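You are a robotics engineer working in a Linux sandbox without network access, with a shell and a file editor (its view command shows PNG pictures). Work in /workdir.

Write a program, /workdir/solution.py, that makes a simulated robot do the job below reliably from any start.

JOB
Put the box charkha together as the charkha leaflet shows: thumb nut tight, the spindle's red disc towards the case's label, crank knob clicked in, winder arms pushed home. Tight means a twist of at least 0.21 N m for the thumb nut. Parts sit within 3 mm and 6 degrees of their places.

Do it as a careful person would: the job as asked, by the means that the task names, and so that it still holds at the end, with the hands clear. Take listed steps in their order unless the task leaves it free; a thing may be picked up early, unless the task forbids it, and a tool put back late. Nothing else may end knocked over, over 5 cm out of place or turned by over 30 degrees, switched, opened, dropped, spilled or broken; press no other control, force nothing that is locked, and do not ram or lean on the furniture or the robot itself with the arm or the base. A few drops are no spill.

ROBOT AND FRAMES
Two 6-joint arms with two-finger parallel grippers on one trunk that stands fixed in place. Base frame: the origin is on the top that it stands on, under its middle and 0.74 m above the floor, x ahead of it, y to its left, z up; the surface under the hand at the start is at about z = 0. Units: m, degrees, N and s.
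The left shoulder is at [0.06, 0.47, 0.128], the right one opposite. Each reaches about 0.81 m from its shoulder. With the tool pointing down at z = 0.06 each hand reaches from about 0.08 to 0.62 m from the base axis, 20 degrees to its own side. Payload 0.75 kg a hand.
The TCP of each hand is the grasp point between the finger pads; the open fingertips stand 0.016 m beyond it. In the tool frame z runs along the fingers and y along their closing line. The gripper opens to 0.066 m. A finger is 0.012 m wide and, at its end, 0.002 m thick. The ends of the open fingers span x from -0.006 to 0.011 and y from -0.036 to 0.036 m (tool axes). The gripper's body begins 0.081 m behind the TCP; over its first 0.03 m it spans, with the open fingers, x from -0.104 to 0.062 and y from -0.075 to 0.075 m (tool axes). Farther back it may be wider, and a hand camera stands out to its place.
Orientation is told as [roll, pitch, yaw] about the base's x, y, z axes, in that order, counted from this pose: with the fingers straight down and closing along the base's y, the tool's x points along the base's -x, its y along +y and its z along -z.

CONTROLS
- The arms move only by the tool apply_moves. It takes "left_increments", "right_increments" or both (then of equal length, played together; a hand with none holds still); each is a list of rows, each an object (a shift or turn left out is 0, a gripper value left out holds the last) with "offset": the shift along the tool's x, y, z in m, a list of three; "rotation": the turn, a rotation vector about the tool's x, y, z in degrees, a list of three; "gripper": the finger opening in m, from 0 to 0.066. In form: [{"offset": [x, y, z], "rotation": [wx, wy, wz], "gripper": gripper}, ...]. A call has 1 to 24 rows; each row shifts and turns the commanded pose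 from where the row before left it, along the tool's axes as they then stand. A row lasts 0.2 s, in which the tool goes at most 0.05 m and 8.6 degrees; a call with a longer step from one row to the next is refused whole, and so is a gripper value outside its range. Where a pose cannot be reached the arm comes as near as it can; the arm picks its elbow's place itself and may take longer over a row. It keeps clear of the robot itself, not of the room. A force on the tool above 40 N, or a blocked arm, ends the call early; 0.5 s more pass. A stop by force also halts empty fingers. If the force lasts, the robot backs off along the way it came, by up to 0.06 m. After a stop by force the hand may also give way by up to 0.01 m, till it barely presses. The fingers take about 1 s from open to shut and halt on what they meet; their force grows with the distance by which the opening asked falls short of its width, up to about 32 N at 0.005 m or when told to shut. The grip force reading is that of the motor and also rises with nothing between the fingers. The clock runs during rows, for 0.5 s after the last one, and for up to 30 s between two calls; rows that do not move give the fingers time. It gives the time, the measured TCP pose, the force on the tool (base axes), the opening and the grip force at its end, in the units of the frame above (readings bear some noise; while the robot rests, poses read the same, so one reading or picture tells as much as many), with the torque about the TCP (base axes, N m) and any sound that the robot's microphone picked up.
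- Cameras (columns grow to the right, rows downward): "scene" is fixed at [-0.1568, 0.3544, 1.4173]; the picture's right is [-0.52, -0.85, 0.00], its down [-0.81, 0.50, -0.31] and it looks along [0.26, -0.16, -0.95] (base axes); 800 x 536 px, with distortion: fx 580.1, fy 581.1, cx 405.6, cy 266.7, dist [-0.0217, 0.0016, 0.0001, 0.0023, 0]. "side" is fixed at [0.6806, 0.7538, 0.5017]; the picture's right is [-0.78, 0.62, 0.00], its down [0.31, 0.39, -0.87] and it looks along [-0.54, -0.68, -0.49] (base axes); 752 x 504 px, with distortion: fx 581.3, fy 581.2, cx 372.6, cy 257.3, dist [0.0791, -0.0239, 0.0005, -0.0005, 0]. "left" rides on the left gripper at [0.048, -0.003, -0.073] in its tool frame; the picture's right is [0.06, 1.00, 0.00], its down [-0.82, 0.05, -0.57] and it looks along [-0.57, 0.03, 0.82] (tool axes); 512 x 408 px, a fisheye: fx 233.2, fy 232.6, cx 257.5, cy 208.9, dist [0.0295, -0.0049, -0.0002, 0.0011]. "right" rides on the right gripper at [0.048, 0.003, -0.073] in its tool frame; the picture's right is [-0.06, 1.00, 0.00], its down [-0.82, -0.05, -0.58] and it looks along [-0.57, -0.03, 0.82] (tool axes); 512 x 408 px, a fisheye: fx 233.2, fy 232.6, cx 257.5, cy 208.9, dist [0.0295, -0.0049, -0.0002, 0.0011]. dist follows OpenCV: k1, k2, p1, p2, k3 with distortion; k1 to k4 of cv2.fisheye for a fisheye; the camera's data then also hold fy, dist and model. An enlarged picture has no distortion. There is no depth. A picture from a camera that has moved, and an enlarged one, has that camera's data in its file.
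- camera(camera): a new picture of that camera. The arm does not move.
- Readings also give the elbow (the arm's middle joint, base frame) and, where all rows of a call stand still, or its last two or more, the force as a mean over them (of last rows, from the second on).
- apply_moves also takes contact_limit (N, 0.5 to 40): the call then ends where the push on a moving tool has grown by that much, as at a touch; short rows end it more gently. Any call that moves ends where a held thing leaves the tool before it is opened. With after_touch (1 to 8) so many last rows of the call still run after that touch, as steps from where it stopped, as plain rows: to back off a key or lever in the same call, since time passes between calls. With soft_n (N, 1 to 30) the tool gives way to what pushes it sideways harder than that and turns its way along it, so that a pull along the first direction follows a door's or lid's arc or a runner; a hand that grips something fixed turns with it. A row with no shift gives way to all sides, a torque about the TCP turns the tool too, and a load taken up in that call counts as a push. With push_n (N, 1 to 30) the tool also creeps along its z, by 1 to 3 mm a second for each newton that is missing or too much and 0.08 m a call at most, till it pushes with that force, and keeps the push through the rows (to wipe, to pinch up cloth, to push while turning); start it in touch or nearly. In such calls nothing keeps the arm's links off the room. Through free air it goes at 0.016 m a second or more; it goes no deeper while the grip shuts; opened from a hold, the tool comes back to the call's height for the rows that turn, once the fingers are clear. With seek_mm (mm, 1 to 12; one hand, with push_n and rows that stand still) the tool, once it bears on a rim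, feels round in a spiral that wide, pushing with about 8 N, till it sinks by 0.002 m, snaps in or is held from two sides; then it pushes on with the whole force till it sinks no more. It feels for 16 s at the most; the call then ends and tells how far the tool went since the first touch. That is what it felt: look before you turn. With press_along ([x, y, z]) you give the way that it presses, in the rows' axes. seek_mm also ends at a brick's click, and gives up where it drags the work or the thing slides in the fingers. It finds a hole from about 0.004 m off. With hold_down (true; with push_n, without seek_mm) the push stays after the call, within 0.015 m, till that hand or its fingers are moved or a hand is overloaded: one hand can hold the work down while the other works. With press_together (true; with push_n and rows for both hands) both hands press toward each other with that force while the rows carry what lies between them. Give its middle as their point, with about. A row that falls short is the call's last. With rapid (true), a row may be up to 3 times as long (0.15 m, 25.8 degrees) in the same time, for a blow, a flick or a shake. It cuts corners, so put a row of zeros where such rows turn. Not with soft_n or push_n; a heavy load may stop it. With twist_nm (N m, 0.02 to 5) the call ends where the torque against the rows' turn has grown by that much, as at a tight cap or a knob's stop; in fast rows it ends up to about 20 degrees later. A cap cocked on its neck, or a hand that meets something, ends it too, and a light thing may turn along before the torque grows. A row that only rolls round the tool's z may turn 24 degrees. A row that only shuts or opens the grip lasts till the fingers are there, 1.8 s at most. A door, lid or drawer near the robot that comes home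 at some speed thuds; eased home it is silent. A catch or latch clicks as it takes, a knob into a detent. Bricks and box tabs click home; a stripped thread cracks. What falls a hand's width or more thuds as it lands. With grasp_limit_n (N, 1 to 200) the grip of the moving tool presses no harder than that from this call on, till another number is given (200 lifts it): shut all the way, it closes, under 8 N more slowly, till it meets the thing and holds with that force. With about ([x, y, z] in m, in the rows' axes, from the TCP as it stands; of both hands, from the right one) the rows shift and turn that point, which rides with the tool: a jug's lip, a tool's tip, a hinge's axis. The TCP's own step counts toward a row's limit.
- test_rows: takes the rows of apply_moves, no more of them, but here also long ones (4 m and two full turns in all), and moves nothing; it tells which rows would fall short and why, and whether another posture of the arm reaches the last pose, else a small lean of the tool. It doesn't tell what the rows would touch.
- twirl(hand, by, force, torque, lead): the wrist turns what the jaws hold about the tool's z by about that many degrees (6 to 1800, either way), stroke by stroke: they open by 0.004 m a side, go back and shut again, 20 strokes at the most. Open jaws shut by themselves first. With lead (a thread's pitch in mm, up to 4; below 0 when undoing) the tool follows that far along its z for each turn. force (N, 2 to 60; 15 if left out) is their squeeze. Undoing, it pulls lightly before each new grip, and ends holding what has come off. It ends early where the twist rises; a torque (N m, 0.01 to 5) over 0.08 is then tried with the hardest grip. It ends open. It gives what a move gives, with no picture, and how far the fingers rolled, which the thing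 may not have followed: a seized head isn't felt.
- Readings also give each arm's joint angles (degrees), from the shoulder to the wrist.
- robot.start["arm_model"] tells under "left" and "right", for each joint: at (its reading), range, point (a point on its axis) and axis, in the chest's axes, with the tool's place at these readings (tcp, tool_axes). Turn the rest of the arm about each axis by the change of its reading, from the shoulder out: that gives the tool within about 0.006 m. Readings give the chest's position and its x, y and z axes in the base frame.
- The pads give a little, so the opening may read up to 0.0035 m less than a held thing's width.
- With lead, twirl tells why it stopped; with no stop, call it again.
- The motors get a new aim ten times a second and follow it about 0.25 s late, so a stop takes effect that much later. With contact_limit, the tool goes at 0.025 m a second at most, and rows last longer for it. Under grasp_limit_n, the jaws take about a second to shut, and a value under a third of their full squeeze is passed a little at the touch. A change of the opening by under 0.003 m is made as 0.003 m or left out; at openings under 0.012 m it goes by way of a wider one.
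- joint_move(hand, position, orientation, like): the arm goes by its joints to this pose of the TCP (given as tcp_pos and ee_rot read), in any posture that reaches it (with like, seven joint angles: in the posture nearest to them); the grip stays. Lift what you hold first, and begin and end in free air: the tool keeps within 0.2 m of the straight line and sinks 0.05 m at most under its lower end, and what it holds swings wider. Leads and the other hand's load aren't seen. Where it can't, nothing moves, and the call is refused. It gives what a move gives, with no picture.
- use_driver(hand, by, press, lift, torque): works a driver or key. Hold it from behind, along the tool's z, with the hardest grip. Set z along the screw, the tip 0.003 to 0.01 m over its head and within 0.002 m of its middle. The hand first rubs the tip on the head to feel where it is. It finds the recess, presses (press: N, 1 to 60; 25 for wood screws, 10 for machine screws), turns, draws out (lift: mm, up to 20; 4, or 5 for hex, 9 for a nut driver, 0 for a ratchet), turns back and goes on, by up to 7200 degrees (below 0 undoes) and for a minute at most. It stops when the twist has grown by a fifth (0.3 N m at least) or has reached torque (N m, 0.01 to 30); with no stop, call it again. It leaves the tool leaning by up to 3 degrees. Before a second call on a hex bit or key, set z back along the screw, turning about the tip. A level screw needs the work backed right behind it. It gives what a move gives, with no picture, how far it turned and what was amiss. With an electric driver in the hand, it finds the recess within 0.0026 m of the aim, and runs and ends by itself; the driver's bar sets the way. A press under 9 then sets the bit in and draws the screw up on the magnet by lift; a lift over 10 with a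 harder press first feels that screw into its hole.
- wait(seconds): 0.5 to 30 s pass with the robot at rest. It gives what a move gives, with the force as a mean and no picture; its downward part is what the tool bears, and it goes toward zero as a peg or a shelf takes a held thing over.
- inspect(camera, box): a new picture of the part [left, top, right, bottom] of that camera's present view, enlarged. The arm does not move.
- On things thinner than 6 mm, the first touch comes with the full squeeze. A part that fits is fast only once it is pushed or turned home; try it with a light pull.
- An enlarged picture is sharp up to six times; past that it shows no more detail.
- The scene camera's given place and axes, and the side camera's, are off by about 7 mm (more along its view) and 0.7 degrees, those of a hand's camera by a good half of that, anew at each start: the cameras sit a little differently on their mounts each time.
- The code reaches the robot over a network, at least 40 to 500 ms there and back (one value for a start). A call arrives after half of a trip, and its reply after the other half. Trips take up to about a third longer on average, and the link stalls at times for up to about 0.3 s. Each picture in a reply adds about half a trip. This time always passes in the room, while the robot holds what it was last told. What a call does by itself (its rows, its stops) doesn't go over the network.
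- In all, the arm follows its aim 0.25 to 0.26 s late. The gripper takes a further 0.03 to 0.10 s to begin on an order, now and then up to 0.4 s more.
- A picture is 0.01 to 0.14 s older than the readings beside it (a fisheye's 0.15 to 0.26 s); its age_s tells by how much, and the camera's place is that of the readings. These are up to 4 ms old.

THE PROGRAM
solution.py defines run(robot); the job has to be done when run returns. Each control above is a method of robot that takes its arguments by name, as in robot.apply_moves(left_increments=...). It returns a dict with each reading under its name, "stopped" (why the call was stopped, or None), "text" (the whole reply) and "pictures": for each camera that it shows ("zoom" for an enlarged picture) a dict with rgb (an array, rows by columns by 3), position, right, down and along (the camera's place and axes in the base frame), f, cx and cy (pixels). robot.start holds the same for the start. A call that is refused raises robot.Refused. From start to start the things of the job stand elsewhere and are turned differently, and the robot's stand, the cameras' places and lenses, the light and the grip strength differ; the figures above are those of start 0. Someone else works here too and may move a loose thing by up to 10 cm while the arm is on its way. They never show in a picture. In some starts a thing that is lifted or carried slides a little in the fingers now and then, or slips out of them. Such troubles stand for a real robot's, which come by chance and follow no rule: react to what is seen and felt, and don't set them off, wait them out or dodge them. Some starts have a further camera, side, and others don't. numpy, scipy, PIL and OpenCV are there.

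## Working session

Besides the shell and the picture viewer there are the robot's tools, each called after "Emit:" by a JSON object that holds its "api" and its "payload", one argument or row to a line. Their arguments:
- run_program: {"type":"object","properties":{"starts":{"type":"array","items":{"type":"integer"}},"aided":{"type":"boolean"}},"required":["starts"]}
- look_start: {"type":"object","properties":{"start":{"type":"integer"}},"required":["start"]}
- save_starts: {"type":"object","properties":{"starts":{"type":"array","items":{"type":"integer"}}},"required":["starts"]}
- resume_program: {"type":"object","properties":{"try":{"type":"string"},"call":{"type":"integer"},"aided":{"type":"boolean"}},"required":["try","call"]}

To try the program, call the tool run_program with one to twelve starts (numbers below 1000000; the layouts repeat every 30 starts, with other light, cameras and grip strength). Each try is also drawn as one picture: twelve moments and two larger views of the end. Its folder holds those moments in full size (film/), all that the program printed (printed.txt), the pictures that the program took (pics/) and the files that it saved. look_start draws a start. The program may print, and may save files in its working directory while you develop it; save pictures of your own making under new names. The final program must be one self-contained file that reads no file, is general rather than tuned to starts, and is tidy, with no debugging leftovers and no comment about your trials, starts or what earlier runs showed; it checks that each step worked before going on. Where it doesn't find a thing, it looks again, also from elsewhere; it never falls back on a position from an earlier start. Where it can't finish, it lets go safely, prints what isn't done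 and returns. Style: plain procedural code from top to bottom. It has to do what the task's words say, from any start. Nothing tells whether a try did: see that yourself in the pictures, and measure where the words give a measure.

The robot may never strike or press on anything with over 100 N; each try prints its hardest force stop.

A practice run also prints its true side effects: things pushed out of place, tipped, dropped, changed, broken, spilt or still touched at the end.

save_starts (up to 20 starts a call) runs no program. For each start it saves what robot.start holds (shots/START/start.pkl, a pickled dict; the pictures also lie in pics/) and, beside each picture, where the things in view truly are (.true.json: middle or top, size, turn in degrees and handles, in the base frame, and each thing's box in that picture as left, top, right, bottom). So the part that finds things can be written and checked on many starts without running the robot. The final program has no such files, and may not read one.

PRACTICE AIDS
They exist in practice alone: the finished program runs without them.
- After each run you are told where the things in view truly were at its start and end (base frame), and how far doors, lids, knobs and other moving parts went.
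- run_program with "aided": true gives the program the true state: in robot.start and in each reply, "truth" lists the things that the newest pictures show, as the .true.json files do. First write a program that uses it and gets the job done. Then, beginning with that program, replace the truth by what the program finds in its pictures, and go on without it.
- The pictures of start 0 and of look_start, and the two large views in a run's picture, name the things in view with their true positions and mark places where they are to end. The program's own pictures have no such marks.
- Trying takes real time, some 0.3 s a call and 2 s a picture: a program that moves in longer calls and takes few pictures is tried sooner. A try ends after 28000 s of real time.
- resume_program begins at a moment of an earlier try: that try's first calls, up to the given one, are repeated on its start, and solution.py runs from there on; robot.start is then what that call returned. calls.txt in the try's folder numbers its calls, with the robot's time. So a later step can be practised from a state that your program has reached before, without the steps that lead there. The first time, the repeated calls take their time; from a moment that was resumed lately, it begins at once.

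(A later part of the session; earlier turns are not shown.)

```bash
cd /workdir; cat src/j_survey.py; cat build.sh; cat dev/x_full.py 2>/dev/null || ls dev src
```

```text
# ---------------------------------------------------------------- the first look round

KIT = {"spindle holder": 1, "thumb nut": 1, "spindle": 1, "brass bush": 2, "small wheel": 1, "large wheel": 1,
       "crank knob": 1, "winder hub": 1, "winder arm": 4, "spindle rest": 1, "knob block": 1}


def missing_kinds():
    return [kind for kind, count in KIT.items() if len(of_kind(kind)) < count]


def adopt(found, least):
    """Take the best finds for the parts of the kit that are not known yet."""
    for score, kind, M in found:
        middle = apply(M, middle_of(kind))
        doubt = 0.08 * sum(norm(middle - p) < 0.015 for p in false_alarms) + 0.2 * (middle[0] < -0.03)
        if score > least + doubt and kind in missing_kinds():
            note("found", kind, score, M[:3, 3], tilt_of(M) / DEG)  #DBG
            add_thing(kind, M)
            strangers = the("strangers")
            apart = cKDTree(apply(M, skin_of(kind))[:, :2]).query(strangers["points"][:, :2])[0]
            strangers["points"] = strangers["points"][(apart > 25 * MM) | (strangers["points"][:, 2] > 0.07)]


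def recognise(views, least, any_stance=False):
    """Add the missing parts that these views show. The spindle may lie on its rest either way round."""
    adopt(find_parts(views, missing_kinds(), any_stance), least)
    for M in [rest["pose"] for rest in of_kind("spindle rest") if not of_kind("spindle")]:
        score, M = max((confirm("spindle", M @ pose(rot_z(a)) @ ON_REST, views) for a in (0, np.pi)), key=lambda f: f[0])
        adopt([(score, "spindle", M)], SURE)


def look_at_fingers(arm):
    """Calibrate the camera's mount against whatever lies below, moving on if the fingers do not stand out."""
    for x, y in ((0.22, 0.25), (0.3, 0.15), (0.3, 0.35)):
        travel(arm, pose(DOWN, (x, y * np.sign(arm["shoulder"][1]), 0.2)))
        views = []
        for g in (20, OPEN):
            set_fingers(arm, g)
            tips = np.array([(0, s * (g / 2 + 12), z) for s in (1, -1) for z in (-10, 16)]) * MM
            views += [take_picture(arm), take_picture(arm, apply(tool_pose(arm), tips))]
        if fit_mount(arm, views) > 0.5:
            return
    raise Trouble("the %s camera does not show the fingers clearly" % arm["name"])


def sweep(arm, spots, distance, yaws=(0,)):
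    views = [look_at(arm, np.array([x, y, 0]), distance, yaws=yaws) for x, y in spots]
    return [view for view in views if view]


def calibrate(case, views, doubts):
    for doubt in doubts:
        for arm in arms.values():
            arm["sightings"] = []
        for view in views:
            sight_case(aimed(view), case, doubt)
        calibrate_both(case)
    for view in views:
        aimed(view)


def survey():
    """Look the table over with both hands: find the case, calibrate by it, then find the parts."""
    things.clear()
    false_alarms.clear()
    add_thing("mast", np.eye(4))
    for arm in arms.values():
        add_thing("arm base", shift(*arm["shoulder"][:2], 0))
    strangers = add_thing("strangers", np.eye(4), points=map_strangers([]))
    views, across = [], (0.04, 0.2, 0.36, 0.52)
    for arm, (out, back) in ((arms["right"], (-0.3, -0.08)), (arms["left"], (0.4, 0.16))):
        look_at_fingers(arm)
        seen = sweep(arm, [(x, out) for x in across] + [(x, back) for x in across[::-1]], 0.33)
        learn_cloth(arm, seen)
        views += seen
    M = guess_case(views)
    if M is None:
        views += sweep(arms["left"], [(x, y) for y in (0.28, 0.04) for x in (0.15, 0.35)], 0.36)
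        M = guess_case(views)
    if M is None:
        raise Trouble("the case is not to be seen")
    case = add_thing("case", M)
    calibrate(case, views, (5, 1.5))
    for arm in (arms["left"], arms["right"]):
        spot = case["pose"][:2, 3] + (0, 0.07 * np.sign(arm["shoulder"][1]))
        for yaw in (-90, 90):
            views += sweep(arm, [spot], 0.25, (yaw, 0.7 * yaw))
    calibrate(case, views, (2,))
    case["pose"] = max((case["pose"], case["pose"] @ upright((0, 0, 0), np.pi)), key=lambda M: sum(
        fit(case_fittings(), M, [view], about_camera(view, M, MM, 0.2 * DEG), [(bulk(MODELS["case"]), M)])[1]
        for view in best_views(views, "case", M, 8)))
    calibrate(case, views, (0.8,))
    note("case", case["pose"][:2, 3], heading(case["pose"][:, 0]) / DEG, *[np.r_[a["errors"][:6] / DEG, a["errors"][6:] / MM] for a in arms.values()])  #DBG
    for least in (0.68, 0.56):
        recognise(views, least)
    strangers["points"] = map_strangers(views)
    return views




def look_down(spot, distance, **more):
    """A picture of a spot from above, by whichever free hand gets there, in a list."""
    for arm in nearest_arms(spot):
        if not arm["held"]:
            arm["opening"] = OPEN
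            view = look_at(arm, spot, distance, **more)
            if view:
                return [view]
    return []


def find_case_again():
    case = the("case")
    views = [view for y in (-0.1, 0.1) for view in look_down(case["pose"][:3, 3] + (0, y, 0), 0.34)]
    guess = guess_case(views)
    starts = [case["pose"]] if guess is None else [case["pose"], guess, guess @ upright((0, 0, 0), np.pi)]
    fits = [fit(MODELS["case"], M, views, loose("case", M, np.array([6, 6, 1]) * MM, np.array([0.1, 0.1, 2]) * DEG))
            for M in starts if M[:3, 0] @ case["pose"][:3, 0] > 0]
    M, score, _ = max(fits, key=lambda f: f[1])
    note("case again", [f[1] for f in fits], M[:3, 3] - case["pose"][:3, 3])  #DBG
    if score < SURE - 0.1:
        raise Trouble("the case is not to be seen")
    relocate(case, M)
    case["doubted"] = False


def hunt(kind):
    """Look for a missing part: where it was last, then round there, then over the whole table."""
    hint = last_seen.get(kind, the("case")["pose"][:3, 3]) * (1, 1, 0)
    rounds = [[hint + (0, y, 0) for y in (-0.04, 0.04)], hint + circle(110, 0, n=4) * MM]
    rounds += [[np.array([x, y, 0]) for x in (0.06, 0.22, 0.38, 0.54)] for y in sorted(
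        (-0.42, -0.24, -0.06, 0.12, 0.3, 0.48, 0.62), key=lambda y: abs(y - hint[1]))]
    views = []
    for rest in of_kind("spindle rest") if kind == "spindle" else ():
        forget(rest)
    for spots in rounds:
        views = views[-4:] + [view for spot in spots for view in look_down(spot, 0.26)]
        recognise(views, 0.6, any_stance=True)
        if kind not in missing_kinds():
            return
    raise Trouble("the %s is not to be found" % kind)
#!/bin/bash
# build.sh [dev script]: concatenates src into solution.py; "final" strips the debug lines
cd /workdir
if [ "$1" == final ]; then cat src/*.py | grep -v '#DBG' > solution.py
else cat src/*.py dev/hooks.py ${1:+dev/$1.py} > solution.py; fi
python3 -c "import ast;ast.parse(open('solution.py').read())" && wc -l solution.py
_run = run
_report = report
class _Cap(Exception): pass
def report(trouble):
    _report(trouble)
    _LOG["mishaps"] = _LOG.get("mishaps", 0) + 1
    t = _LOG["last"].get("time_s", 0)
    if _LOG["mishaps"] >= 7 or (t > 1500 and _LOG["mishaps"] >= 3): raise _Cap()
def run(robot):
    import traceback
    try: _run(Counting(robot))
    except _Cap: note("CAPPED"); print("capped")
    except Exception: note("CRASH", traceback.format_exc()); raise
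    note("END", "cpu %.0f" % _tm.process_time())
```

```bash
cd /workdir; cat src/k_plan.py src/l_handle.py
```

```text
# ---------------------------------------------------------------- choosing grasps

ACROSS, ALONG, ENDS = (0, 1, 0), (1, 0, 0), (0, 0, 1)
# Where a part may be pinched: the point, the closing line, the width, and a cost unless it can be fitted held so.
GRIPS = {
    "spindle holder": [((20, 0, 7), ACROSS, 58, 0), ((-8, 0, 7), ACROSS, 58, 0.3),
                       *[((NOTCH_X, y, 27), bearing(side * angle), width, cost) for y in (25, -25) for side in (1, -1)
                         for angle, width, cost in ((8, 23, 0.3), (36, 22, 0.6), (62, 12, 2), (90, 8, 0.3))
                         if side > 0 or angle < 90]],
    "thumb nut": [((0, 0, 12), ACROSS, 27.7, 0)],
    "spindle": [((0, 0, 8), ACROSS, 13.5, 0)],
    "brass bush": [((0, 0, 7), ACROSS, 18, 0)],
    "small wheel": [((0, 0, 34), ACROSS, 30.4, 0)],
    "large wheel": [((0, 0, 22), ACROSS, 30.6, 0)],
    "crank knob": [((0, 0, 30), ACROSS, 17.8, 0), ((0, 0, 20.5), ENDS, 41, 0.3)],
    "winder hub": [((0, 0, 28), ACROSS, 50, 0)],
    "winder arm": [((14, 0, 7), ACROSS, 12.2, 0), ((-25, 0, 7), ACROSS, 12.2, 0.3),
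                   *[((37, 0, 23), bearing(angle), 8, 0.3) for angle in range(0, 180, 30)]],
}
REGRASP_COST = 1.2
EYE, SIGHT = np.array([48, 0, -73]) * MM, unit(np.array([-0.57, 0, 0.82]))


def opening_for(width):
    return min(OPEN, round(width + 13))


def blindness(kind, tool):
    """The cost of a hold with which the camera does not see the part go into its seat."""
    if kind == "crank knob":
        return 1.5 * (unit(apply(tool, EYE))[2] > np.cos(35 * DEG))
    socket = apply(inv(tool), np.array([-76, 0, -12]) * MM)
    return 3 * (kind == "winder arm" and unit(socket - EYE) @ SIGHT < np.cos(62.5 * DEG))


@lru_cache(None)
def holds(kind):
    """The ways to hold a part: each grip from all sides and at several depths, as the part's pose in the tool."""
    found, pad_x = [], 0 if kind == "thumb nut" else 2
    for point, line, width, cost in GRIPS[kind]:
        for angle in np.arange(48 if line != ENDS else 1) * 7.5 * DEG:
            z = rot(np.multiply(line, angle)) @ (-UP if line != ENDS else ALONG)
            for y in (np.array(line, float), -np.array(line, float))[:1 if kind in ROUND and line != ENDS else 2]:
                R = np.c_[np.cross(y, z), y, z]
                for depth in (8, 5.5, 3.5, 1.5):
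                    tool = pose(R, (point - R @ (pad_x, 0, 16 - depth)) * MM)
                    if gap_to(gripper(opening_for(width)), tool, skin_of(kind), 5 * MM) > 1.4 * MM:
                        found.append({"grip": inv(tool), "width": width, "cost": 0.06 * (8 - depth) + cost,
                                      "fits": not cost and (kind != "thumb nut" or angle == 0),
                                      "blind": blindness(kind, tool)})
    return found


def spins(kind):
    count = 24 if kind in ROUND else 4 if kind == "winder hub" else 1
    return [upright((0, 0, 0), k * 2 * np.pi / count) for k in range(count)]


def squared(kind, M):
    """The pose of a round part that lies on its side, rolled so that its y is level."""
    if kind not in ROUND or abs(M[2, 2]) > 0.9:
        return M
    return M @ upright((0, 0, 0), np.arctan2(M[2, 1], M[2, 0]))


def strain(q, M):
    """How awkward a pose of the tool is: leaning, stretched or near a joint's end."""
    near_end = np.clip(3 - np.minimum(q - LOWEST, HIGHEST - q) / LEEWAY, 0, 3)
    return (np.arccos(min(1, -M[2, 2])) / (42 * DEG)) ** 2 + 0.12 * (near_end ** 2).sum() + 0.02 * abs(q[5])


def robot_allows(arm, M, width):
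    """Near the robot's own base and mast, ask it whether it would let the tool get there."""
    if norm(M[:2, 3] - arm["shoulder"][:2]) > 0.2 and norm(M[:2, 3]) > 0.14:
        return True
    way = [*np.linspace(arm["command"], aim(arm, shift(0.1, 0, 0.12) @ M), 7), aim(arm, shift(0, 0, 0.06) @ M), aim(arm, M)]
    poses = [links(arm, q)[2] for q in way]
    rows = [{"offset": s[:3].tolist(), "rotation": np.degrees(s[3:]).tolist(), "gripper": opening_for(width) * MM}
            for s in (untwist(inv(A) @ B) for A, B in zip(poses, poses[1:]))]
    return "%d (" % len(rows) not in arm["robot"].test_rows(**{arm["name"] + "_increments": rows})["text"]


def spot(M, out=UP, stroke=0.0):
    """A pose at which a part is taken or let go, and the way along which it is freed from there."""
    return {"pose": M, "out": out, "stroke": stroke}


def seat(base, R, p, stroke, way=UP, tip=(0, 0, 0), **more):
    """A spot given in mm in the frame of the thing that takes the part; tip is where the part meets it first."""
    return on_base({"base": base, "local": pose(R, np.multiply(p, MM)), "way": np.array(way, float),
                    "stroke": stroke * MM, "tip": np.multiply(tip, MM), **more})


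def on_base(s):
    """The seat, where its base is now believed to be."""
    M = s["base"]["pose"]
    return dict(s, pose=M @ s["local"], out=M[:3, :3] @ s["way"])


def site(thing, spots, least=3 * MM):
    """Spots for a part, in all the turns that look the same, with what stands round them."""
    kind, points = thing["kind"], obstacles(thing)
    near = np.any([(np.abs(points - s["pose"][:3, 3]) < 0.33).all(1) for s in spots], 0)
    options = [dict(s, pose=squared(kind, s["pose"]) @ S, spin=rotvec(S)[2], foot=lowest(MODELS[kind], s["pose"]))
               for s in spots for S in spins(kind)]
    return {"options": options, "points": points[near], "least": least, "known": {}}


def best_reach(arm, hold, place):
    """The easiest clear way to have that hold on the part at that site: (cost, the tool's pose, the spot)."""
    key = arm["name"], hold["grip"].tobytes()
    if key not in place["known"]:
        options, g, least = [], opening_for(hold["width"]), place["least"]
        tool, spare = inv(hold["grip"]), 1 if least > 2 * MM else 0.6
        for s in place["options"]:
            M = s["pose"] @ tool
            if M[2, 2] < -0.25 and abs(M[2, 1]) < 0.15 and in_range(aim(arm, M), spare):
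                free = shift(*s["out"] * (s["stroke"] + 15 * MM)) @ M
                q = aim(arm, free)
                if in_range(q, 0.8 * spare) and in_range(aim(arm, shift(0, 0, 25 * MM) @ free), 0.5 * spare):
                    options.append((strain(q, M) + s.get("keep_turn", 0) * abs(s["spin"]), len(options), M, q, s))
        best = (np.inf, None, None)
        for cost, _, M, q, s in sorted(options):
            if cost < best[0] and lowest(gripper(g), M) > s["foot"] + min(0.9 * MM, least):
                gap = arm_gap(arm, aim(arm, M), g, place["points"])
                gap = min(gap, arm_gap(arm, q, g, place["points"])) if gap > least else gap
                cost += 0.6 * max(0, 1 - gap / (7 * MM)) ** 2
                if gap > least and cost < best[0]:
                    best = (cost, M, s)
        place["known"][key] = best
    return place["known"][key]


def reachable(options, place):
    """Those of the (cost, arm, hold) that can be had at a site, with its cost added, the best first."""
    found = [(cost + best_reach(arm, hold, place)[0], arm, hold) for cost, arm, hold in options]
    return sorted((f for f in found if f[0] < np.inf), key=lambda f: f[0])


def cheapest(options, place, limit=np.inf):
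    """The first of these alone, if it costs less than the limit."""
    best = (limit, None, None)
    for cost, arm, hold in options:
        if cost < best[0]:
            best = min(best, (cost + best_reach(arm, hold, place)[0], arm, hold), key=lambda b: b[0])
    return best


def free_places(thing):
    """Places on the cloth or in the case where a part can be set down, each with the room round it."""
    case, kind = the("case")["pose"], thing["kind"]
    radius = norm((skin_of(kind) - middle_of(kind))[:, :2 + (kind in ("spindle", "crank knob"))], axis=1).max()
    points = obstacles(thing)
    inside = (np.abs(apply(inv(case), points)[:, :2]) < (0.182, 0.072)).all(1) & (points[:, 2] < (FLOOR + 1) * MM)
    places = [np.array([x, y, 0]) for x in np.arange(0.14, 0.5, 0.02) for y in np.arange(-0.3, 0.42, 0.02)]
    places = [p for p in places if (np.abs(apply(inv(case), p)[:2]) > (0.19, 0.08)).any()]
    places += [apply(case, np.array([x, y, FLOOR]) * MM) for x in range(-70, 180, 15) for y in range(-45, 46, 15)]
    room = cKDTree(points[~inside][:, :2]).query(np.array(places)[:, :2])[0] - radius
    return [(p, r) for p, r in zip(places, room) if r > 12 * MM]


def stopovers(thing, first, second):
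    """A few places, well apart, where one arm can set a part down for the other or for itself."""
    def awkward(place):
        p, room = place
        return (max(abs(norm(p - arm["shoulder"]) - 0.4) for arm in (first, second)) + 2 * max(0, 0.04 - room)
                + max(0, 0.22 - p[0]) + 0.1 * norm(p - thing["pose"][:3, 3]) + 2 * p[2])

    chosen = []
    for p, _ in sorted(free_places(thing), key=awkward):
        if len(chosen) < 6 and all(norm(p - c) > 0.05 for c in chosen):
            chosen.append(p)
    return chosen


def rests(kind, places, stance):
    """Spots at these places for a part in one stance, turned every way."""
    turns = 1 if kind in ROUND and abs(stance[2, 2]) > 0.999 else 12
    return [spot(upright(p, k * 30 * DEG) @ stance) for p in places for k in range(turns)]


def like_usual(kind, M):
    """How near a part at M is to its usual stance, from -1 to 1."""
    return M[2, :3] @ stances(kind)[0][2, :3]


def every_hold(thing):
    """All (cost, arm, hold) for a part; a hold costs more for each like one that came to nothing."""
    def failures(arm, hold):
        return sum(a is arm and norm(untwist(inv(h["grip"]) @ hold["grip"]) / np.repeat((0.02, 10 * DEG), 3)) < 1
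                   for a, h in thing["failed"])

    return [(hold["cost"] + 0.7 * failures(arm, hold), arm, hold)
            for hold in holds(thing["kind"]) for arm in arms.values()]


def ways_to_take(thing, every):
    """The holds that can be had on a part where it is, and its site; with less room to spare if need be."""
    s = on_base(thing["seat"]) if "seat" in thing else spot(None)
    for least in (3 * MM, 0, -4 * MM):
        here = site(thing, [spot(thing["pose"], s["out"], s["stroke"])], least)
        usable = [(cost, arm, hold) for cost, arm, hold in reachable(every, here)[:150]
                  if robot_allows(arm, best_reach(arm, hold, here)[1], hold["width"])]
        if usable:
            return usable, here
    if "seat" not in thing:
        dismiss(thing)
    raise Trouble("no hand can take the %s" % thing["kind"])


def fitting(options):
    return sorted(((cost + hold["blind"], arm, hold) for cost, arm, hold in options if hold["fits"]), key=lambda o: o[0])


def plan_carry(thing, seats, direct=True):
    """How to take a part for one of its seats: (arm, hold, tool pose, a spot to take it anew from or None)."""
    kind, goal, every = thing["kind"], site(thing, seats), every_hold(thing)
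    finishing = reachable(fitting(every), goal)
    if not finishing:
        goal = site(thing, seats, 0)
        finishing = reachable(fitting(every), goal)
    if not finishing:
        raise Trouble("no hand can get the %s to its seat" % kind)
    usable, here = ways_to_take(thing, every)
    best = (*cheapest(fitting(usable) if direct else [], goal), None)
    floor = usable[0][0] + finishing[0][0] + REGRASP_COST
    pairs = [(a, b) for a in arms.values() for b in arms.values()
             if any(u[1] is a for u in usable) and any(f[1] is b for f in finishing)]
    places = [(rank, tuple(p)) for pair in pairs if best[0] > floor for rank, p in enumerate(stopovers(thing, *pair))]
    for rank, p in sorted(places):
        for rest_spot in rests(kind, [p], stances(kind)[0]):
            if best[0] > floor + 0.3 * rank:
                between = site(thing, [rest_spot])
                second = cheapest(finishing, between, best[0] - usable[0][0] - REGRASP_COST)
                first = second[1] and cheapest(usable, between, best[0] - second[0] - REGRASP_COST)
                if first and first[1]:
                    best = (first[0] + second[0] + REGRASP_COST, *first[1:], best_reach(*first[1:], between)[2])
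    for stance in sorted(stances(kind), key=lambda stance: -like_usual(kind, stance)):
        if best[1] is None and like_usual(kind, stance) > like_usual(kind, thing["pose"]) - 0.1:
            between = site(thing, rests(kind, stopovers(thing, usable[0][1], usable[0][1]), stance))
            first = cheapest(usable, between)
            best = (*first, first[1] and best_reach(*first[1:], between)[2])
    cost, arm, hold, stopover = best
    if arm is None:
        raise Trouble("no grasp gets the %s to its place" % kind)
    note("plan", kind, cost, arm["name"], "goal" if stopover is None else stopover["pose"][:3, 3], "width", hold["width"], "depth", hold["cost"], "least", here["least"] / MM, "tilt", tilt_of(best_reach(arm, hold, here)[1] @ pose(DOWN)) / DEG)  #DBG
    return arm, hold, best_reach(arm, hold, here)[1], stopover


# ---------------------------------------------------------------- taking and putting down

PINCH = np.array([2, 0, 10]) * MM


def above(M, height, way=UP):
    return shift(*way * height) @ M


def place_of(thing):
    """Where a part is, on the table or in a hand."""
    for arm in arms.values():
        if arm["held"] is thing:
            return tool_pose(arm) @ thing["grip"]
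    return thing["pose"]


def close_up(arm, kind, M, margin=16):
    return take_picture(arm, apply(M, skin_of(kind)), margin)


def look_closely(arm, thing):
    """Measure anew where a part lies, and whether it lies end for end. It is forgotten if it is not there."""
    kind, M = thing["kind"], thing["pose"]
    rest(arm)
    view = close_up(arm, kind, M, 22)
    flat = any(M[2, :3] @ stance[2, :3] > 0.999 for stance in stances(kind)) or "seat" in thing
    lean = 2 if not flat else 0.3 if kind in SPINNING else 1
    start, fits = M, []
    for flips in range(1 if kind in SPINNING and abs(M[2, 2]) > 0.9 or "seat" in thing else 3):
        spread = loose(kind, start, np.array([3, 3, 1.5]) * MM, np.array([lean, lean, 3]) * DEG)
        seen, score, _ = fit(MODELS[kind], start, [view], spread, solids(thing))
        ends = fit(details_of(kind), seen, [view], spread / 10, solids(thing))[1]
        fits.append((score + ends - 0.03 * (flips > 0), score, seen))
        start = end_for_end(kind, seen)
    _, score, seen = max(fits, key=lambda f: f[0])
    note("  look", kind, np.array([f[:2] for f in fits]).ravel(), (seen - M)[:3, 3] / MM, M[:3, :3] @ rotvec(inv(M) @ seen) / DEG)  #DBG
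    record("look", kind, M, seen, score, [view], spread)  #DBG
    if score < SURE:
        dismiss(thing)
        raise Trouble("the %s is not where it was" % kind)
    thing["pose"] = seen


def holding(arm, give=6):
    """Whether the fingers stand as far apart as the held part is wide, less what their pads may give."""
    width = arm["held"]["width"]
    return max(0.3 * width, width - give) < arm["width"] < width + 4


def check_hold(arm):
    if not holding(arm):
        raise Trouble("the %s is not held as it should be" % arm["held"]["kind"])


def measure_grip(arm, doubt, views=()):
    """Fit the held part in the pictures, to see how it sits in the fingers; it may have slid or swung there."""
    thing = arm["held"]
    kind, tool, K = thing["kind"], tool_pose(arm), inv(thing["grip"])
    views = [*views, close_up(arm, kind, place_of(thing), 22)]
    R, shifts, turns = K[:3, :3], np.array([1.5, 0.6, 1.2]) * MM, np.array([0.6, 2.5, 1.2]) * DEG
    spread = np.block([[R * shifts, np.cross(apply(K, PINCH), R.T).T * turns], [0 * R, R * turns]])
    # Seen from above, a winder arm hardly shows a slight swing, so it is taken to have none at first.
    steady = (1, 1, 1, 1, 0.15 if kind == "winder arm" else 1, 1)
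    seen, score, _ = fit(MODELS[kind], place_of(thing), views, doubt * spread * steady, solids())
    sag = tool[2, :3] * (-1, 0, -1)
    for swings in ((0, -9, 9), (-18, 18, -28, 28, -40, 40)):
        if score > thing.get("grip score", 0.75) - 0.07 and (doubt < 1 or len(swings) > 3):
            break
        for swing, slid in ((swing, slid) for swing in swings for slid in (0, 5 * MM)):
            start = tool @ shift(*sag * slid) @ about(PINCH, rot_y(swing * DEG)) @ thing["grip"]
            M, better, _ = fit(MODELS[kind], start, views, 1.5 * spread, solids())
            if better > score + 0.04:
                seen, score, _ = fit(MODELS[kind], M, views, 0.7 * spread, solids())
    moved = inv(tool) @ seen @ K
    note("  grip", kind, score, (apply(moved, PINCH) - PINCH) / MM, rotvec(moved) / DEG, "w", arm["width"])  #DBG
    record("grip", kind, place_of(thing), seen, score, views, spread)  #DBG
    if score > SURE - 0.05:
        thing["grip"], thing["grip score"] = inv(tool) @ seen, score
    return score > SURE - 0.05


def rise(arm):
    M = tool_pose(arm)
    q = raised(arm, M, M[2, 3] + 35 * MM)
    if q is not None:
        follow(arm, spaced(arm, arm["q"], q, 6 * MM))
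        renew_command(arm)


def let_go(arm):
    """Open the fingers and draw the hand straight up."""
    thing = arm["held"]
    thing["pose"] = place_of(thing)
    arm["held"] = None
    set_fingers(arm, opening_for(thing["width"]))
    rise(arm)


def come_down(arm, thing, M):
    """Bring the tool to the pose M on a part, measuring the part on the way. Returns what the tool misses it by."""
    planned = thing["pose"]
    travel(arm, above(M, 40 * MM))
    look_closely(arm, thing)
    if norm(rotvec(inv(planned) @ thing["pose"])) > 20 * DEG:
        raise Trouble("the %s is turned" % thing["kind"])
    M = thing["pose"] @ inv(planned) @ M
    settle(arm, above(M, 18 * MM), -UP, 1.2 * MM)
    move(arm, M, 4 * MM, above(M, 18 * MM))
    return (inv(M) @ tool_pose(arm))[:3, 3]


def grasp(arm, thing, hold, M):
    thing["failed"].append((arm, hold))
    if thing["kind"] != "large wheel":
        thing["pose"] = M @ hold["grip"]
    arm["opening"] = opening_for(hold["width"])
    off = come_down(arm, thing, M)
    note("  at grasp", off / MM)  #DBG
    if norm(off) > 5 * MM:
        raise Trouble("the fingers do not get down to the %s" % thing["kind"])
    set_fingers(arm, 0)
    thing.update(grip=shift(0, off[1], 0) @ inv(tool_pose(arm)) @ thing["pose"], width=hold["width"])
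    thing.pop("grip score", None)
    arm["held"] = thing
    if not holding(arm):
        let_go(arm)
        raise Trouble("the fingers miss the %s" % thing["kind"])


def lift(arm):
    """Draw the held part off the table, or off the seat that it has begun to go on."""
    thing = arm["held"]
    s = on_base(thing["seat"]) if "seat" in thing else spot(thing["pose"])
    out_by = (place_of(thing) - s["pose"])[:3, 3] @ s["out"]
    move(arm, above(tool_pose(arm), max(0, s["stroke"] + 20 * MM - out_by), s["out"]), 8 * MM)
    thing.pop("seat", None)
    rest(arm)


def reach_with_load(arm, spots, least=-1 * MM):
    """The tool's pose, and the spot, for putting down what the hand holds."""
    thing = arm["held"]
    _, M, s = best_reach(arm, thing, site(thing, spots, least))
    if M is None:
        raise Trouble("the %s sits badly in the fingers" % thing["kind"])
    return M, s


def set_down(arm, M, where):
    """Put the held part down at a spot, for which the tool's pose is M."""
    thing = arm["held"]
    travel(arm, above(M, 22 * MM))
    rest(arm)
    if arm["width"] < EMPTY:
        raise Trouble("the %s has slipped out" % thing["kind"])
    measure_grip(arm, 1)
    if norm(rotvec(inv(M) @ where["pose"] @ inv(thing["grip"]))) < 12 * DEG:
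        M = where["pose"] @ inv(thing["grip"])
    model = MODELS[thing["kind"]]
    M = above(M, lowest(model, where["pose"]) - min(lowest(model, M @ thing["grip"]), lowest(gripper(OPEN), M)))
    settle(arm, above(M, 10 * MM), -UP, 2 * MM)
    move(arm, above(M, -3 * MM), 3 * MM, above(M, 10 * MM))
    note("  set down", (tool_pose(arm) - M)[:3, 3] / MM)  #DBG
    let_go(arm)
    thing["pose"] = shift(*(thing["pose"] - where["pose"])[:2, 3], 0) @ where["pose"]
    look_closely(arm, thing)


def put_aside(arm):
    """Set the held part down in a free place: in its usual stance if that can be done, else as it hangs."""
    thing = arm["held"]
    kind, places, now = thing["kind"], stopovers(thing, arm, arm), place_of(thing)
    hanging = shift(*-now[:2, 3], -lowest(MODELS[kind], now)) @ now
    for stance in [*sorted(stances(kind), key=lambda stance: -like_usual(kind, stance)), hanging]:
        least = -20 * MM if stance is hanging else -3 * MM
        _, M, where = best_reach(arm, thing, site(thing, rests(kind, places, stance), least))
        if M is not None:
            return set_down(arm, M, where)
    raise Trouble("there is no place to put the %s down" % kind)


def clear_hands():
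    """After a mishap, see to it that both hands are empty."""
    for arm in arms.values():
        thing = arm["held"]
        if thing:
            rest(arm)
            if arm["width"] < EMPTY:
                thing["pose"], arm["held"] = place_of(thing), None
                forget(thing)
            else:
                if "seat" in thing:
                    lift(arm)
                if doubted():
                    find_case_again()
                put_aside(arm)


def take(thing, seats, direct=True):
    """Pick a part up. Returns the arm if it can fit the part held so; else sets it down to be taken anew."""
    arm, hold, M, stopover = plan_carry(thing, seats, direct)
    grasp(arm, thing, hold, M)
    lift(arm)
    check_hold(arm)
    measure_grip(arm, 1)
    if stopover is None:
        return arm
    set_down(arm, *reach_with_load(arm, [stopover], -3 * MM))
    thing["failed"].pop()


def fetch(kind, seats):
    """Get a part of this kind into a hand that can fit it."""
    thing = min((t for t in of_kind(kind) if not t["fitted"]),
                key=lambda t: ("seat" not in t, t["tries"], -round(t["pose"][2, 3], 2)))
    thing["tries"] += 1
    for _ in range(5):
        arm = take(thing, seats)
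        if arm:
            thing["tries"] = 0
            return arm
    raise Trouble("the %s does not get into the right hand" % kind)
```

```bash
cd /workdir; cat src/m_fitting.py
```

```text
# ---------------------------------------------------------------- measuring a seat

def mouth_of(s):
    return apply(s["pose"], s["tip"]) + s["out"] * s["stroke"]


def in_sight(scene, eye, points):
    to = np.reshape(points, (-1, 3)) - eye
    return cast(scene, eye, unit(to))[0] > norm(to, axis=1) - 4 * MM


def find_hole(wheel, view):
    """Turn the large wheel's pose to the dark spot of its crank hole. Returns whether that is to be seen."""
    angles = np.arange(0, 360, 0.4) * DEG
    middles = np.c_[np.cos(angles), np.sin(angles), 0 * angles] * CRANK_X + UP * DISC_TOP
    points = apply(wheel["pose"], (middles[:, None] + np.vstack([circle(r, 0, n=12) for r in (2.1, 4.2)])) * MM)
    u = pixels(view, apply(inv(view["pose"]), points))
    bright = read_at(cv2.GaussianBlur(toned(view)[..., 0], (0, 0), 1), u)
    seen = in_sight([*solids(), *view["hiders"]], view["pose"][:3, 3], points[:, 12::3]).reshape(-1, 4).all(1)
    contrast = (np.percentile(bright[:, 12:], 20, axis=1) - bright[:, :12].mean(1)) * (seen & in_picture(view, u).all(1))
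    k = contrast.argmax()
    note("  hole", float(contrast[k]), angles[k] / DEG, seen.mean())  #DBG
    if contrast[k] < 0.7:
        return False
    near = np.arange(k - 8, k + 9)
    angle = np.average(near, weights=np.maximum(contrast[near % len(angles)] - 0.5 * contrast[k], 0)) * angles[1]
    M = wheel["pose"] @ pose(rot_z(angle))
    finer, score, _ = fit(CRANK_HOLE, M, [view], [0.4 * MM, 0.4 * MM, 0.01 * MM, 1e-4, 1e-4, 1.2 * DEG])
    note("  hole fit", score, untwist(inv(M) @ finer) / np.array([MM] * 3 + [DEG] * 3))  #DBG
    relocate(wheel, finer if score > 0.6 else M)
    return True


def measure_case(views, doubt):
    """Fit the case in the pictures. Returns whether they show it clearly."""
    case = the("case")
    M = case["pose"]
    for k in (doubt, doubt / 3) if doubt > 1 else (doubt,):
        spread = about_camera(views[0], M, 1.5 * MM * k, 0.3 * DEG * k)
        M, score, _ = fit(MODELS["case"], M, views, spread, solids(case))
    note("  case", score, (apply(M @ inv(case["pose"]), views[0]["tool"][:3, 3]) - views[0]["tool"][:3, 3]) / MM, rotvec(M @ inv(case["pose"])) / DEG)  #DBG
    record("case", "case", case["pose"], M, score, views, spread)  #DBG
    if score > SURE:
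        relocate(case, M)
    return score > SURE


def lose_sight(thing):
    the("case")["doubted"] = True
    raise Trouble("the %s is not seen clearly" % thing["kind"])


def fit_part(thing, start, views, shifts, turns):
    """Fit a part of the assembly in the pictures. Returns the score and the pose."""
    spread = loose(thing["kind"], start, np.multiply(shifts, MM), np.multiply(turns, DEG))
    M, score, _ = fit(MODELS[thing["kind"]], start, views, spread, solids(thing))
    note("  part", thing["kind"], score, (M - start)[:3, 3] / MM, rotvec(M @ inv(start)) / DEG)  #DBG
    record("part", thing["kind"], start, M, score, views, spread)  #DBG
    return score, M


def measure_base(arm, s, wide, doubt):
    """Where the thing that takes the part is, as this hand sees it just now."""
    base, mouth = s["base"], mouth_of(s)
    in_view = arm["held"] and in_sight(wide["hiders"], wide["pose"][:3, 3], mouth - 3 * MM * UP)[0]
    if base["kind"] == "case":
        if not measure_case([wide, take_picture(arm, mouth[None])] if in_view else [wide], doubt):
            lose_sight(base)
        return
    shifts = np.array([0.7, 0.7, 0.5]) * (1 if measure_case([wide], doubt) else max(1, doubt))
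    views = [wide, close_up(arm, base["kind"], base["pose"])]
    score, M = fit_part(base, base["pose"], views, shifts, (0.4, 0.4, 2 * doubt))
    for turn in (-12, 12, -25, 25, -38, 38) if base["kind"] == "winder hub" and score < SURE + 0.1 else ():
        other = fit_part(base, base["pose"] @ pose(rot_z(turn * DEG)), views, shifts, (0.4, 0.4, 5))
        score, M = other if other[0] > score + 0.05 else (score, M)
    if score < SURE - 0.1:
        lose_sight(base)
    relocate(base, M)
    if base["kind"] == "large wheel" and in_view:
        find_hole(base, take_picture(arm, mouth[None]))


def measure_both(arm, s, doubt):
    """Measure the held part and its seat in the same picture. Returns the tool's pose at the seat, and the seat."""
    thing = arm["held"]
    rest(arm)
    check_hold(arm)
    wide = take_picture(arm)
    if not measure_grip(arm, min(doubt, 1.5), [wide]):
        raise Trouble("the %s is not seen clearly in the fingers" % thing["kind"])
    wide["hiders"][1] = MODELS[thing["kind"]], place_of(thing)
    measure_base(arm, s, wide, doubt)
    s = on_base(s)
    return s["pose"] @ inv(thing["grip"]), s


def spin_to(s, M):
    """A wheel or hub turns freely: take its turn from the part that sits in it at M."""
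    base = s["base"]
    if base["kind"] in ("large wheel", "winder hub"):
        turn = heading(apply(inv(base["pose"]), M[:3, 3])) - heading(s["local"][:3, 3])
        relocate(base, base["pose"] @ pose(rot_z(turn)))


def measure_seated(arm, thing):
    """Look at a part on its seat from where the hand is. Returns how well it fits, and its twist off the seat."""
    rest(arm)
    wide, kind = take_picture(arm), thing["kind"]
    measure_base(arm, on_base(thing["seat"]), wide, 2)
    s = on_base(thing["seat"])
    views = [wide, close_up(arm, kind, s["pose"], 24)]
    shifts = (1.3 if kind == "crank knob" else 0.7) + 1.5 * np.abs(s["out"])
    score, M = fit_part(thing, s["pose"], views, shifts, (0.7, 0.7, 3 if kind == "winder hub" else 0.7))
    for short in np.arange(4 * MM, s["stroke"] + 4 * MM, 5 * MM) if score < SURE + 0.15 else ():
        other = fit_part(thing, above(s["pose"], short, s["out"]), views, shifts + 0.5, (2, 2, 3))
        score, M = other if other[0] > score + 0.05 else (score, M)
    if score > SURE:
        spin_to(s, M)
        thing["pose"] = M
    off = untwist(inv(on_base(s)["pose"]) @ M)
    note("SEATED", kind, score, off[:3] / MM, off[3:] / DEG)  #DBG
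    return score, off


def sits(thing, off):
    """Whether a part that lies by this twist off its seat is home."""
    way = thing["seat"]["local"][:3, :3].T @ thing["seat"]["way"]
    turned = off[3:5 if thing["kind"] in SPINNING else 6]
    return off[:3] @ way < 2.3 * MM and norm(off[:3]) < 4 * MM and norm(turned) < 4.5 * DEG


def check_seated(arm, thing):
    """Make sure that a part sits where it should, looking from other sides before giving it up."""
    kind, seen = thing["kind"], 0
    thing["fitted"] = False
    for look, lean in enumerate((None, (0.5, 0), (0, -0.5), (0, 0.5))):
        if look == 1 and not seen:
            find_case_again()
        middle = apply(on_base(thing["seat"])["pose"], middle_of(kind))
        for view in look_down(middle, 0.17, way=unit(np.r_[lean, -1])) if lean else ():
            arm = arms[view["arm"]]
        try:
            score, off = measure_seated(arm, thing)
        except Trouble:
            continue
        if score > SURE and sits(thing, off):
            thing["fitted"] = thing["fast"]
            return
        seen += score > SURE
        if seen == 2:
            break
    if not seen:
        forget(thing)
    raise Trouble("the %s does not sit where it should" % kind)


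# ---------------------------------------------------------------- fitting a part to its seat

def peek(arm, hover, s):
    """A pose beside hover from which the camera sees past the fingers and the held part to the seat's mouth."""
    thing, points = arm["held"], obstacles()
    marks = mouth_of(s) + np.vstack([circle(6, 0, n=6), circle(4, -6, n=3)]) * MM
    for distance in np.array([0, 15, 30, 45, 60, 80, 100]) * MM:
        for a in np.arange(12 if distance else 1) * 30 * DEG:
            way = np.array([np.cos(a), np.sin(a), 0])
            T = above(hover, distance, way)
            eye, hiders = T @ arm["mount"], [(seen_fingers(round(arm["width"])), T), (MODELS[thing["kind"]], T @ thing["grip"])]
            if in_picture(arm["lens"], pixels(arm["lens"], apply(inv(eye), marks)), 30).all() and in_sight(
                    hiders, eye[:3, 3], marks).all() and in_range(aim(arm, T), 0.5) and all(
                    arm_gap(arm, aim(arm, above(hover, d, way)), arm["width"], points, thing) > 10 * MM
                    for d in np.linspace(0, distance, 5)):
                return T
    return hover


def line_up(arm, seats):
    """Bring the held part before its seat, in line with it. Returns the tool's pose at the seat, and the seat."""
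    thing = arm["held"]
    for _ in range(4):
        planned, s = reach_with_load(arm, [on_base(s) for s in seats])
        s["local"] = inv(s["base"]["pose"]) @ s["pose"]
        hover = above(above(planned, s["stroke"] + 15 * MM, s["out"]), 18 * MM)
        travel(arm, peek(arm, hover, s))
        M = planned
        for doubt in (3, 0.5, 0.5, 0.5):
            before, (M, s) = M, measure_both(arm, s, doubt)
            change = (M - before)[:3, 3]
            note("  change", change / MM, rotvec(inv(before) @ M) / DEG)  #DBG
            if thing["kind"] == "thumb nut" and (-thing["grip"][2, 2] < np.cos(4 * DEG) or norm(thing["grip"][:2, 3]) > 2.5 * MM):
                raise Trouble("the thumb nut sits askew in the fingers")
            if norm(rotvec(inv(planned) @ M)) > 6 * DEG or norm((M - planned)[:3, 3]) > 12 * MM:
                break
            if doubt < 1 and norm(change - s["out"] * (change @ s["out"])) < 0.8 * MM:
                return M, s
            if doubt > 1:
                move(arm, M @ inv(planned) @ hover)
                move(arm, above(M, s["stroke"] + 15 * MM, s["out"]))
            settle(arm, above(M, s["stroke"] + 5 * MM, s["out"]), -s["out"], 0.8 * MM)
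    raise Trouble("the %s does not come into line with its seat" % thing["kind"])


def short_of(arm, M, s):
    return (tool_pose(arm) - M)[:3, 3] @ s["out"]


def slip_on(arm, seats):
    """Run the held part a little way onto a seat, aiming round about if it misses. Returns as line_up does."""
    thing = arm["held"]
    for ahead, aside in ((0, 0), (0, 0), (1.6, 0), (-1.6, 0), (0, 1.5), (0, -1.5), (3.2, 0), (-3.2, 0)):
        M, s = line_up(arm, seats)
        aim_off = (ahead * np.cross(M[:3, 1], s["out"]) + aside * M[:3, 1]) * MM
        thing.update(seat=s, fast=thing["kind"] not in ("thumb nut", "crank knob"))
        approach(arm, above(shift(*aim_off) @ M, s["stroke"] + 5 * MM, s["out"]), -s["out"], beyond=12 * MM)
        note("  slip on", (s["stroke"] - short_of(arm, M, s)) / MM, (tool_pose(arm) - M)[:3, 3] / MM, arm["force"])  #DBG
        if s["stroke"] - short_of(arm, M, s) > 3.5 * MM:
            return pose(M[:3, :3], tool_pose(arm)[:3, 3] - s["out"] * short_of(arm, M, s)), s
        lift(arm)
    raise Trouble("the %s does not go on" % thing["kind"])


def slide_home(arm, M, s, extra=3 * MM):
    """Lead the part along its seat in stages, with a light push at the end, unless it sticks before."""
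    goal = short_of(arm, M, s)
    while goal > -extra and short_of(arm, M, s) < goal + 5 * MM:
        goal = goal - 20 * MM if goal > 24 * MM else -extra
        move(arm, above(M, goal, s["out"]), 4 * MM, above(M, short_of(arm, M, s), s["out"]))
    note("  home", short_of(arm, M, s) / MM, (tool_pose(arm) - M)[:3, 3] / MM, arm["force"])  #DBG


def grip_anew(arm, back):
    set_fingers(arm, 36, slack=False)
    roll(arm, -back)
    set_fingers(arm, 0, slack=False)
    check_hold(arm)


def hover_at(arm, M):
    """Set the command so that the tool stays at M as the joints' friction lets go, whatever the wrist's roll."""
    q = np.r_[aim(arm, M)[:5], arm["command"][5]]
    play(arm, [q + droop(q)] * 2)


def twist_on(arm, enough, steps):
    """Turn the nut on in small steps till the twist is enough or it works out of the pads. Returns the twist."""
    twists, reached = [0.0], 0.0
    while len(twists) <= (steps if reached > 0.08 else 7) and reached < enough and holding(arm, 2.4):
        roll(arm, 4 * DEG)
        twists.append(arm["torque"][2] - np.median(arm["idle twists"]))
        reached = max(reached, np.mean(twists[-2:]))
    note("  twists", np.array(twists), np.median(arm["idle twists"]), arm["width"])  #DBG
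    return reached


def run_down(arm, M, s):
    """Run the nut down its thread with long strokes of the wrist, till it is snug."""
    nut, M, start = arm["held"], above(M, 2 * MM), tool_pose(arm)
    hover_at(arm, M)
    for _ in range(16):
        if roll(arm, 160 * DEG - arm["command"][5], 14 * DEG, twist_nm=0.15):
            check_hold(arm)
            hover_at(arm, M)
            if arm["q"][5] > 130 * DEG:
                grip_anew(arm, 150 * DEG)
            nut["snug"] = twist_on(arm, 0.11, 7) > 0.1
            if nut["snug"]:
                break
        else:
            arm["idle twists"].append(arm["torque"][2])
            relocate(s["base"], shift(*(tool_pose(arm) - start)[:2, 3], 0) @ s["base"]["pose"])
            start = tool_pose(arm)
            grip_anew(arm, 320 * DEG)
        note("    stroke", (tool_pose(arm) - M)[:3, 3] / MM, arm["idle twists"][-1], arm["width"])  #DBG


def tighten(arm, M, s):
    """Give the snug nut its last twist; if that falls short several times, the best is taken as it is."""
    nut = arm["held"]
    twist = twist_on(arm, NUT_AIM, 16)
    nut.update(snug=twist > 0.08, twists=[*nut.get("twists", []), twist])
    nut["fast"] = twist > NUT_ENOUGH or nut["snug"] and len(nut["twists"]) >= 4


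def swing_true(arm, s, period):
    """Turn a wheel or hub, by the part in the hand, to where the leaflet shows it."""
    base = s["base"]
    for _ in range(12):
        spin_to(s, place_of(arm["held"]))
        error = wrap(heading((inv(seats_for(base["kind"])[0]["pose"]) @ base["pose"])[:, 0]), period)
        note("  swing", error / DEG)  #DBG
        goal = about(base["pose"][:3, 3], rot_z(-np.clip(error, -12 * DEG, 12 * DEG))) @ tool_pose(arm)
        if abs(error) < 2 * DEG or not in_range(aim(arm, goal), 0.5):
            return
        move(arm, goal, 3 * MM)


def clicked():
    return any("snap" in sound or "click" in sound for sound in sounds)


def press_till_click(arm, knob, forces):
    for force in forces:
        if not clicked():
            play(arm, [arm["command"]] * 15, push_n=force, press_along=(-tool_pose(arm)[2, :3]).tolist())
            note("  pushed", force, arm["force"], tool_pose(arm)[:3, 3] / MM, sounds)  #DBG
    knob["fast"] = clicked()


def click_home(arm, M, s):
    sounds.clear()
    slide_home(arm, M, s)
    press_till_click(arm, arm["held"], (11, 15, 18))
    if clicked():
        swing_true(arm, s, 2 * np.pi)


def push_home(arm, M, s):
    """Push a winder arm into its socket, further each time, till the picture shows it home."""
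    for extra in (5, 8, 12):
        slide_home(arm, M, s, extra * MM)
        M, s = measure_both(arm, s, 0.7)
        note("  left", short_of(arm, M, s) / MM)  #DBG
        if short_of(arm, M, s) < 1.2 * MM:
            return swing_true(arm, s, np.pi / 2)


def reach_in_place(thing, options):
    """The arm, hold and tool pose for working on a part that has begun to go on its seat."""
    place = site(thing, [spot(thing["pose"])], 0)
    _, arm, hold = cheapest([(hold["cost"], arm, hold) for hold in options for arm in arms.values()], place)
    if arm is None:
        raise Trouble("no hand gets at the %s" % thing["kind"])
    return arm, hold, best_reach(arm, hold, place)[1]


def take_nut_anew(nut):
    """Take the nut on its stud: on the wrist's axis to run it down, once it is snug where the pads are widest."""
    deeper = shift(2.8 * MM, 0, -0.7 * MM) if nut.get("snug") else np.eye(4)
    arm, hold, M = reach_in_place(nut, [dict(hold, grip=deeper @ hold["grip"]) for hold in holds("thumb nut") if hold["fits"]])
    grasp(arm, nut, hold, M)
    s = on_base(nut["seat"])
    return arm, above(tool_pose(arm), (s["pose"] - nut["pose"])[2, 3]), s


def finish_knob(knob):
    """Press the knob home from above with the shut fingers."""
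    tips = pose(DOWN, np.array([3, 0, 41 + 16]) * MM)
    arm, _, M = reach_in_place(knob, [{"grip": inv(tips), "width": 0, "cost": 0}])
    arm["opening"] = 0
    come_down(arm, knob, M)
    sounds.clear()
    press_till_click(arm, knob, (16, 22, 28))
    rise(arm)
    return arm
```

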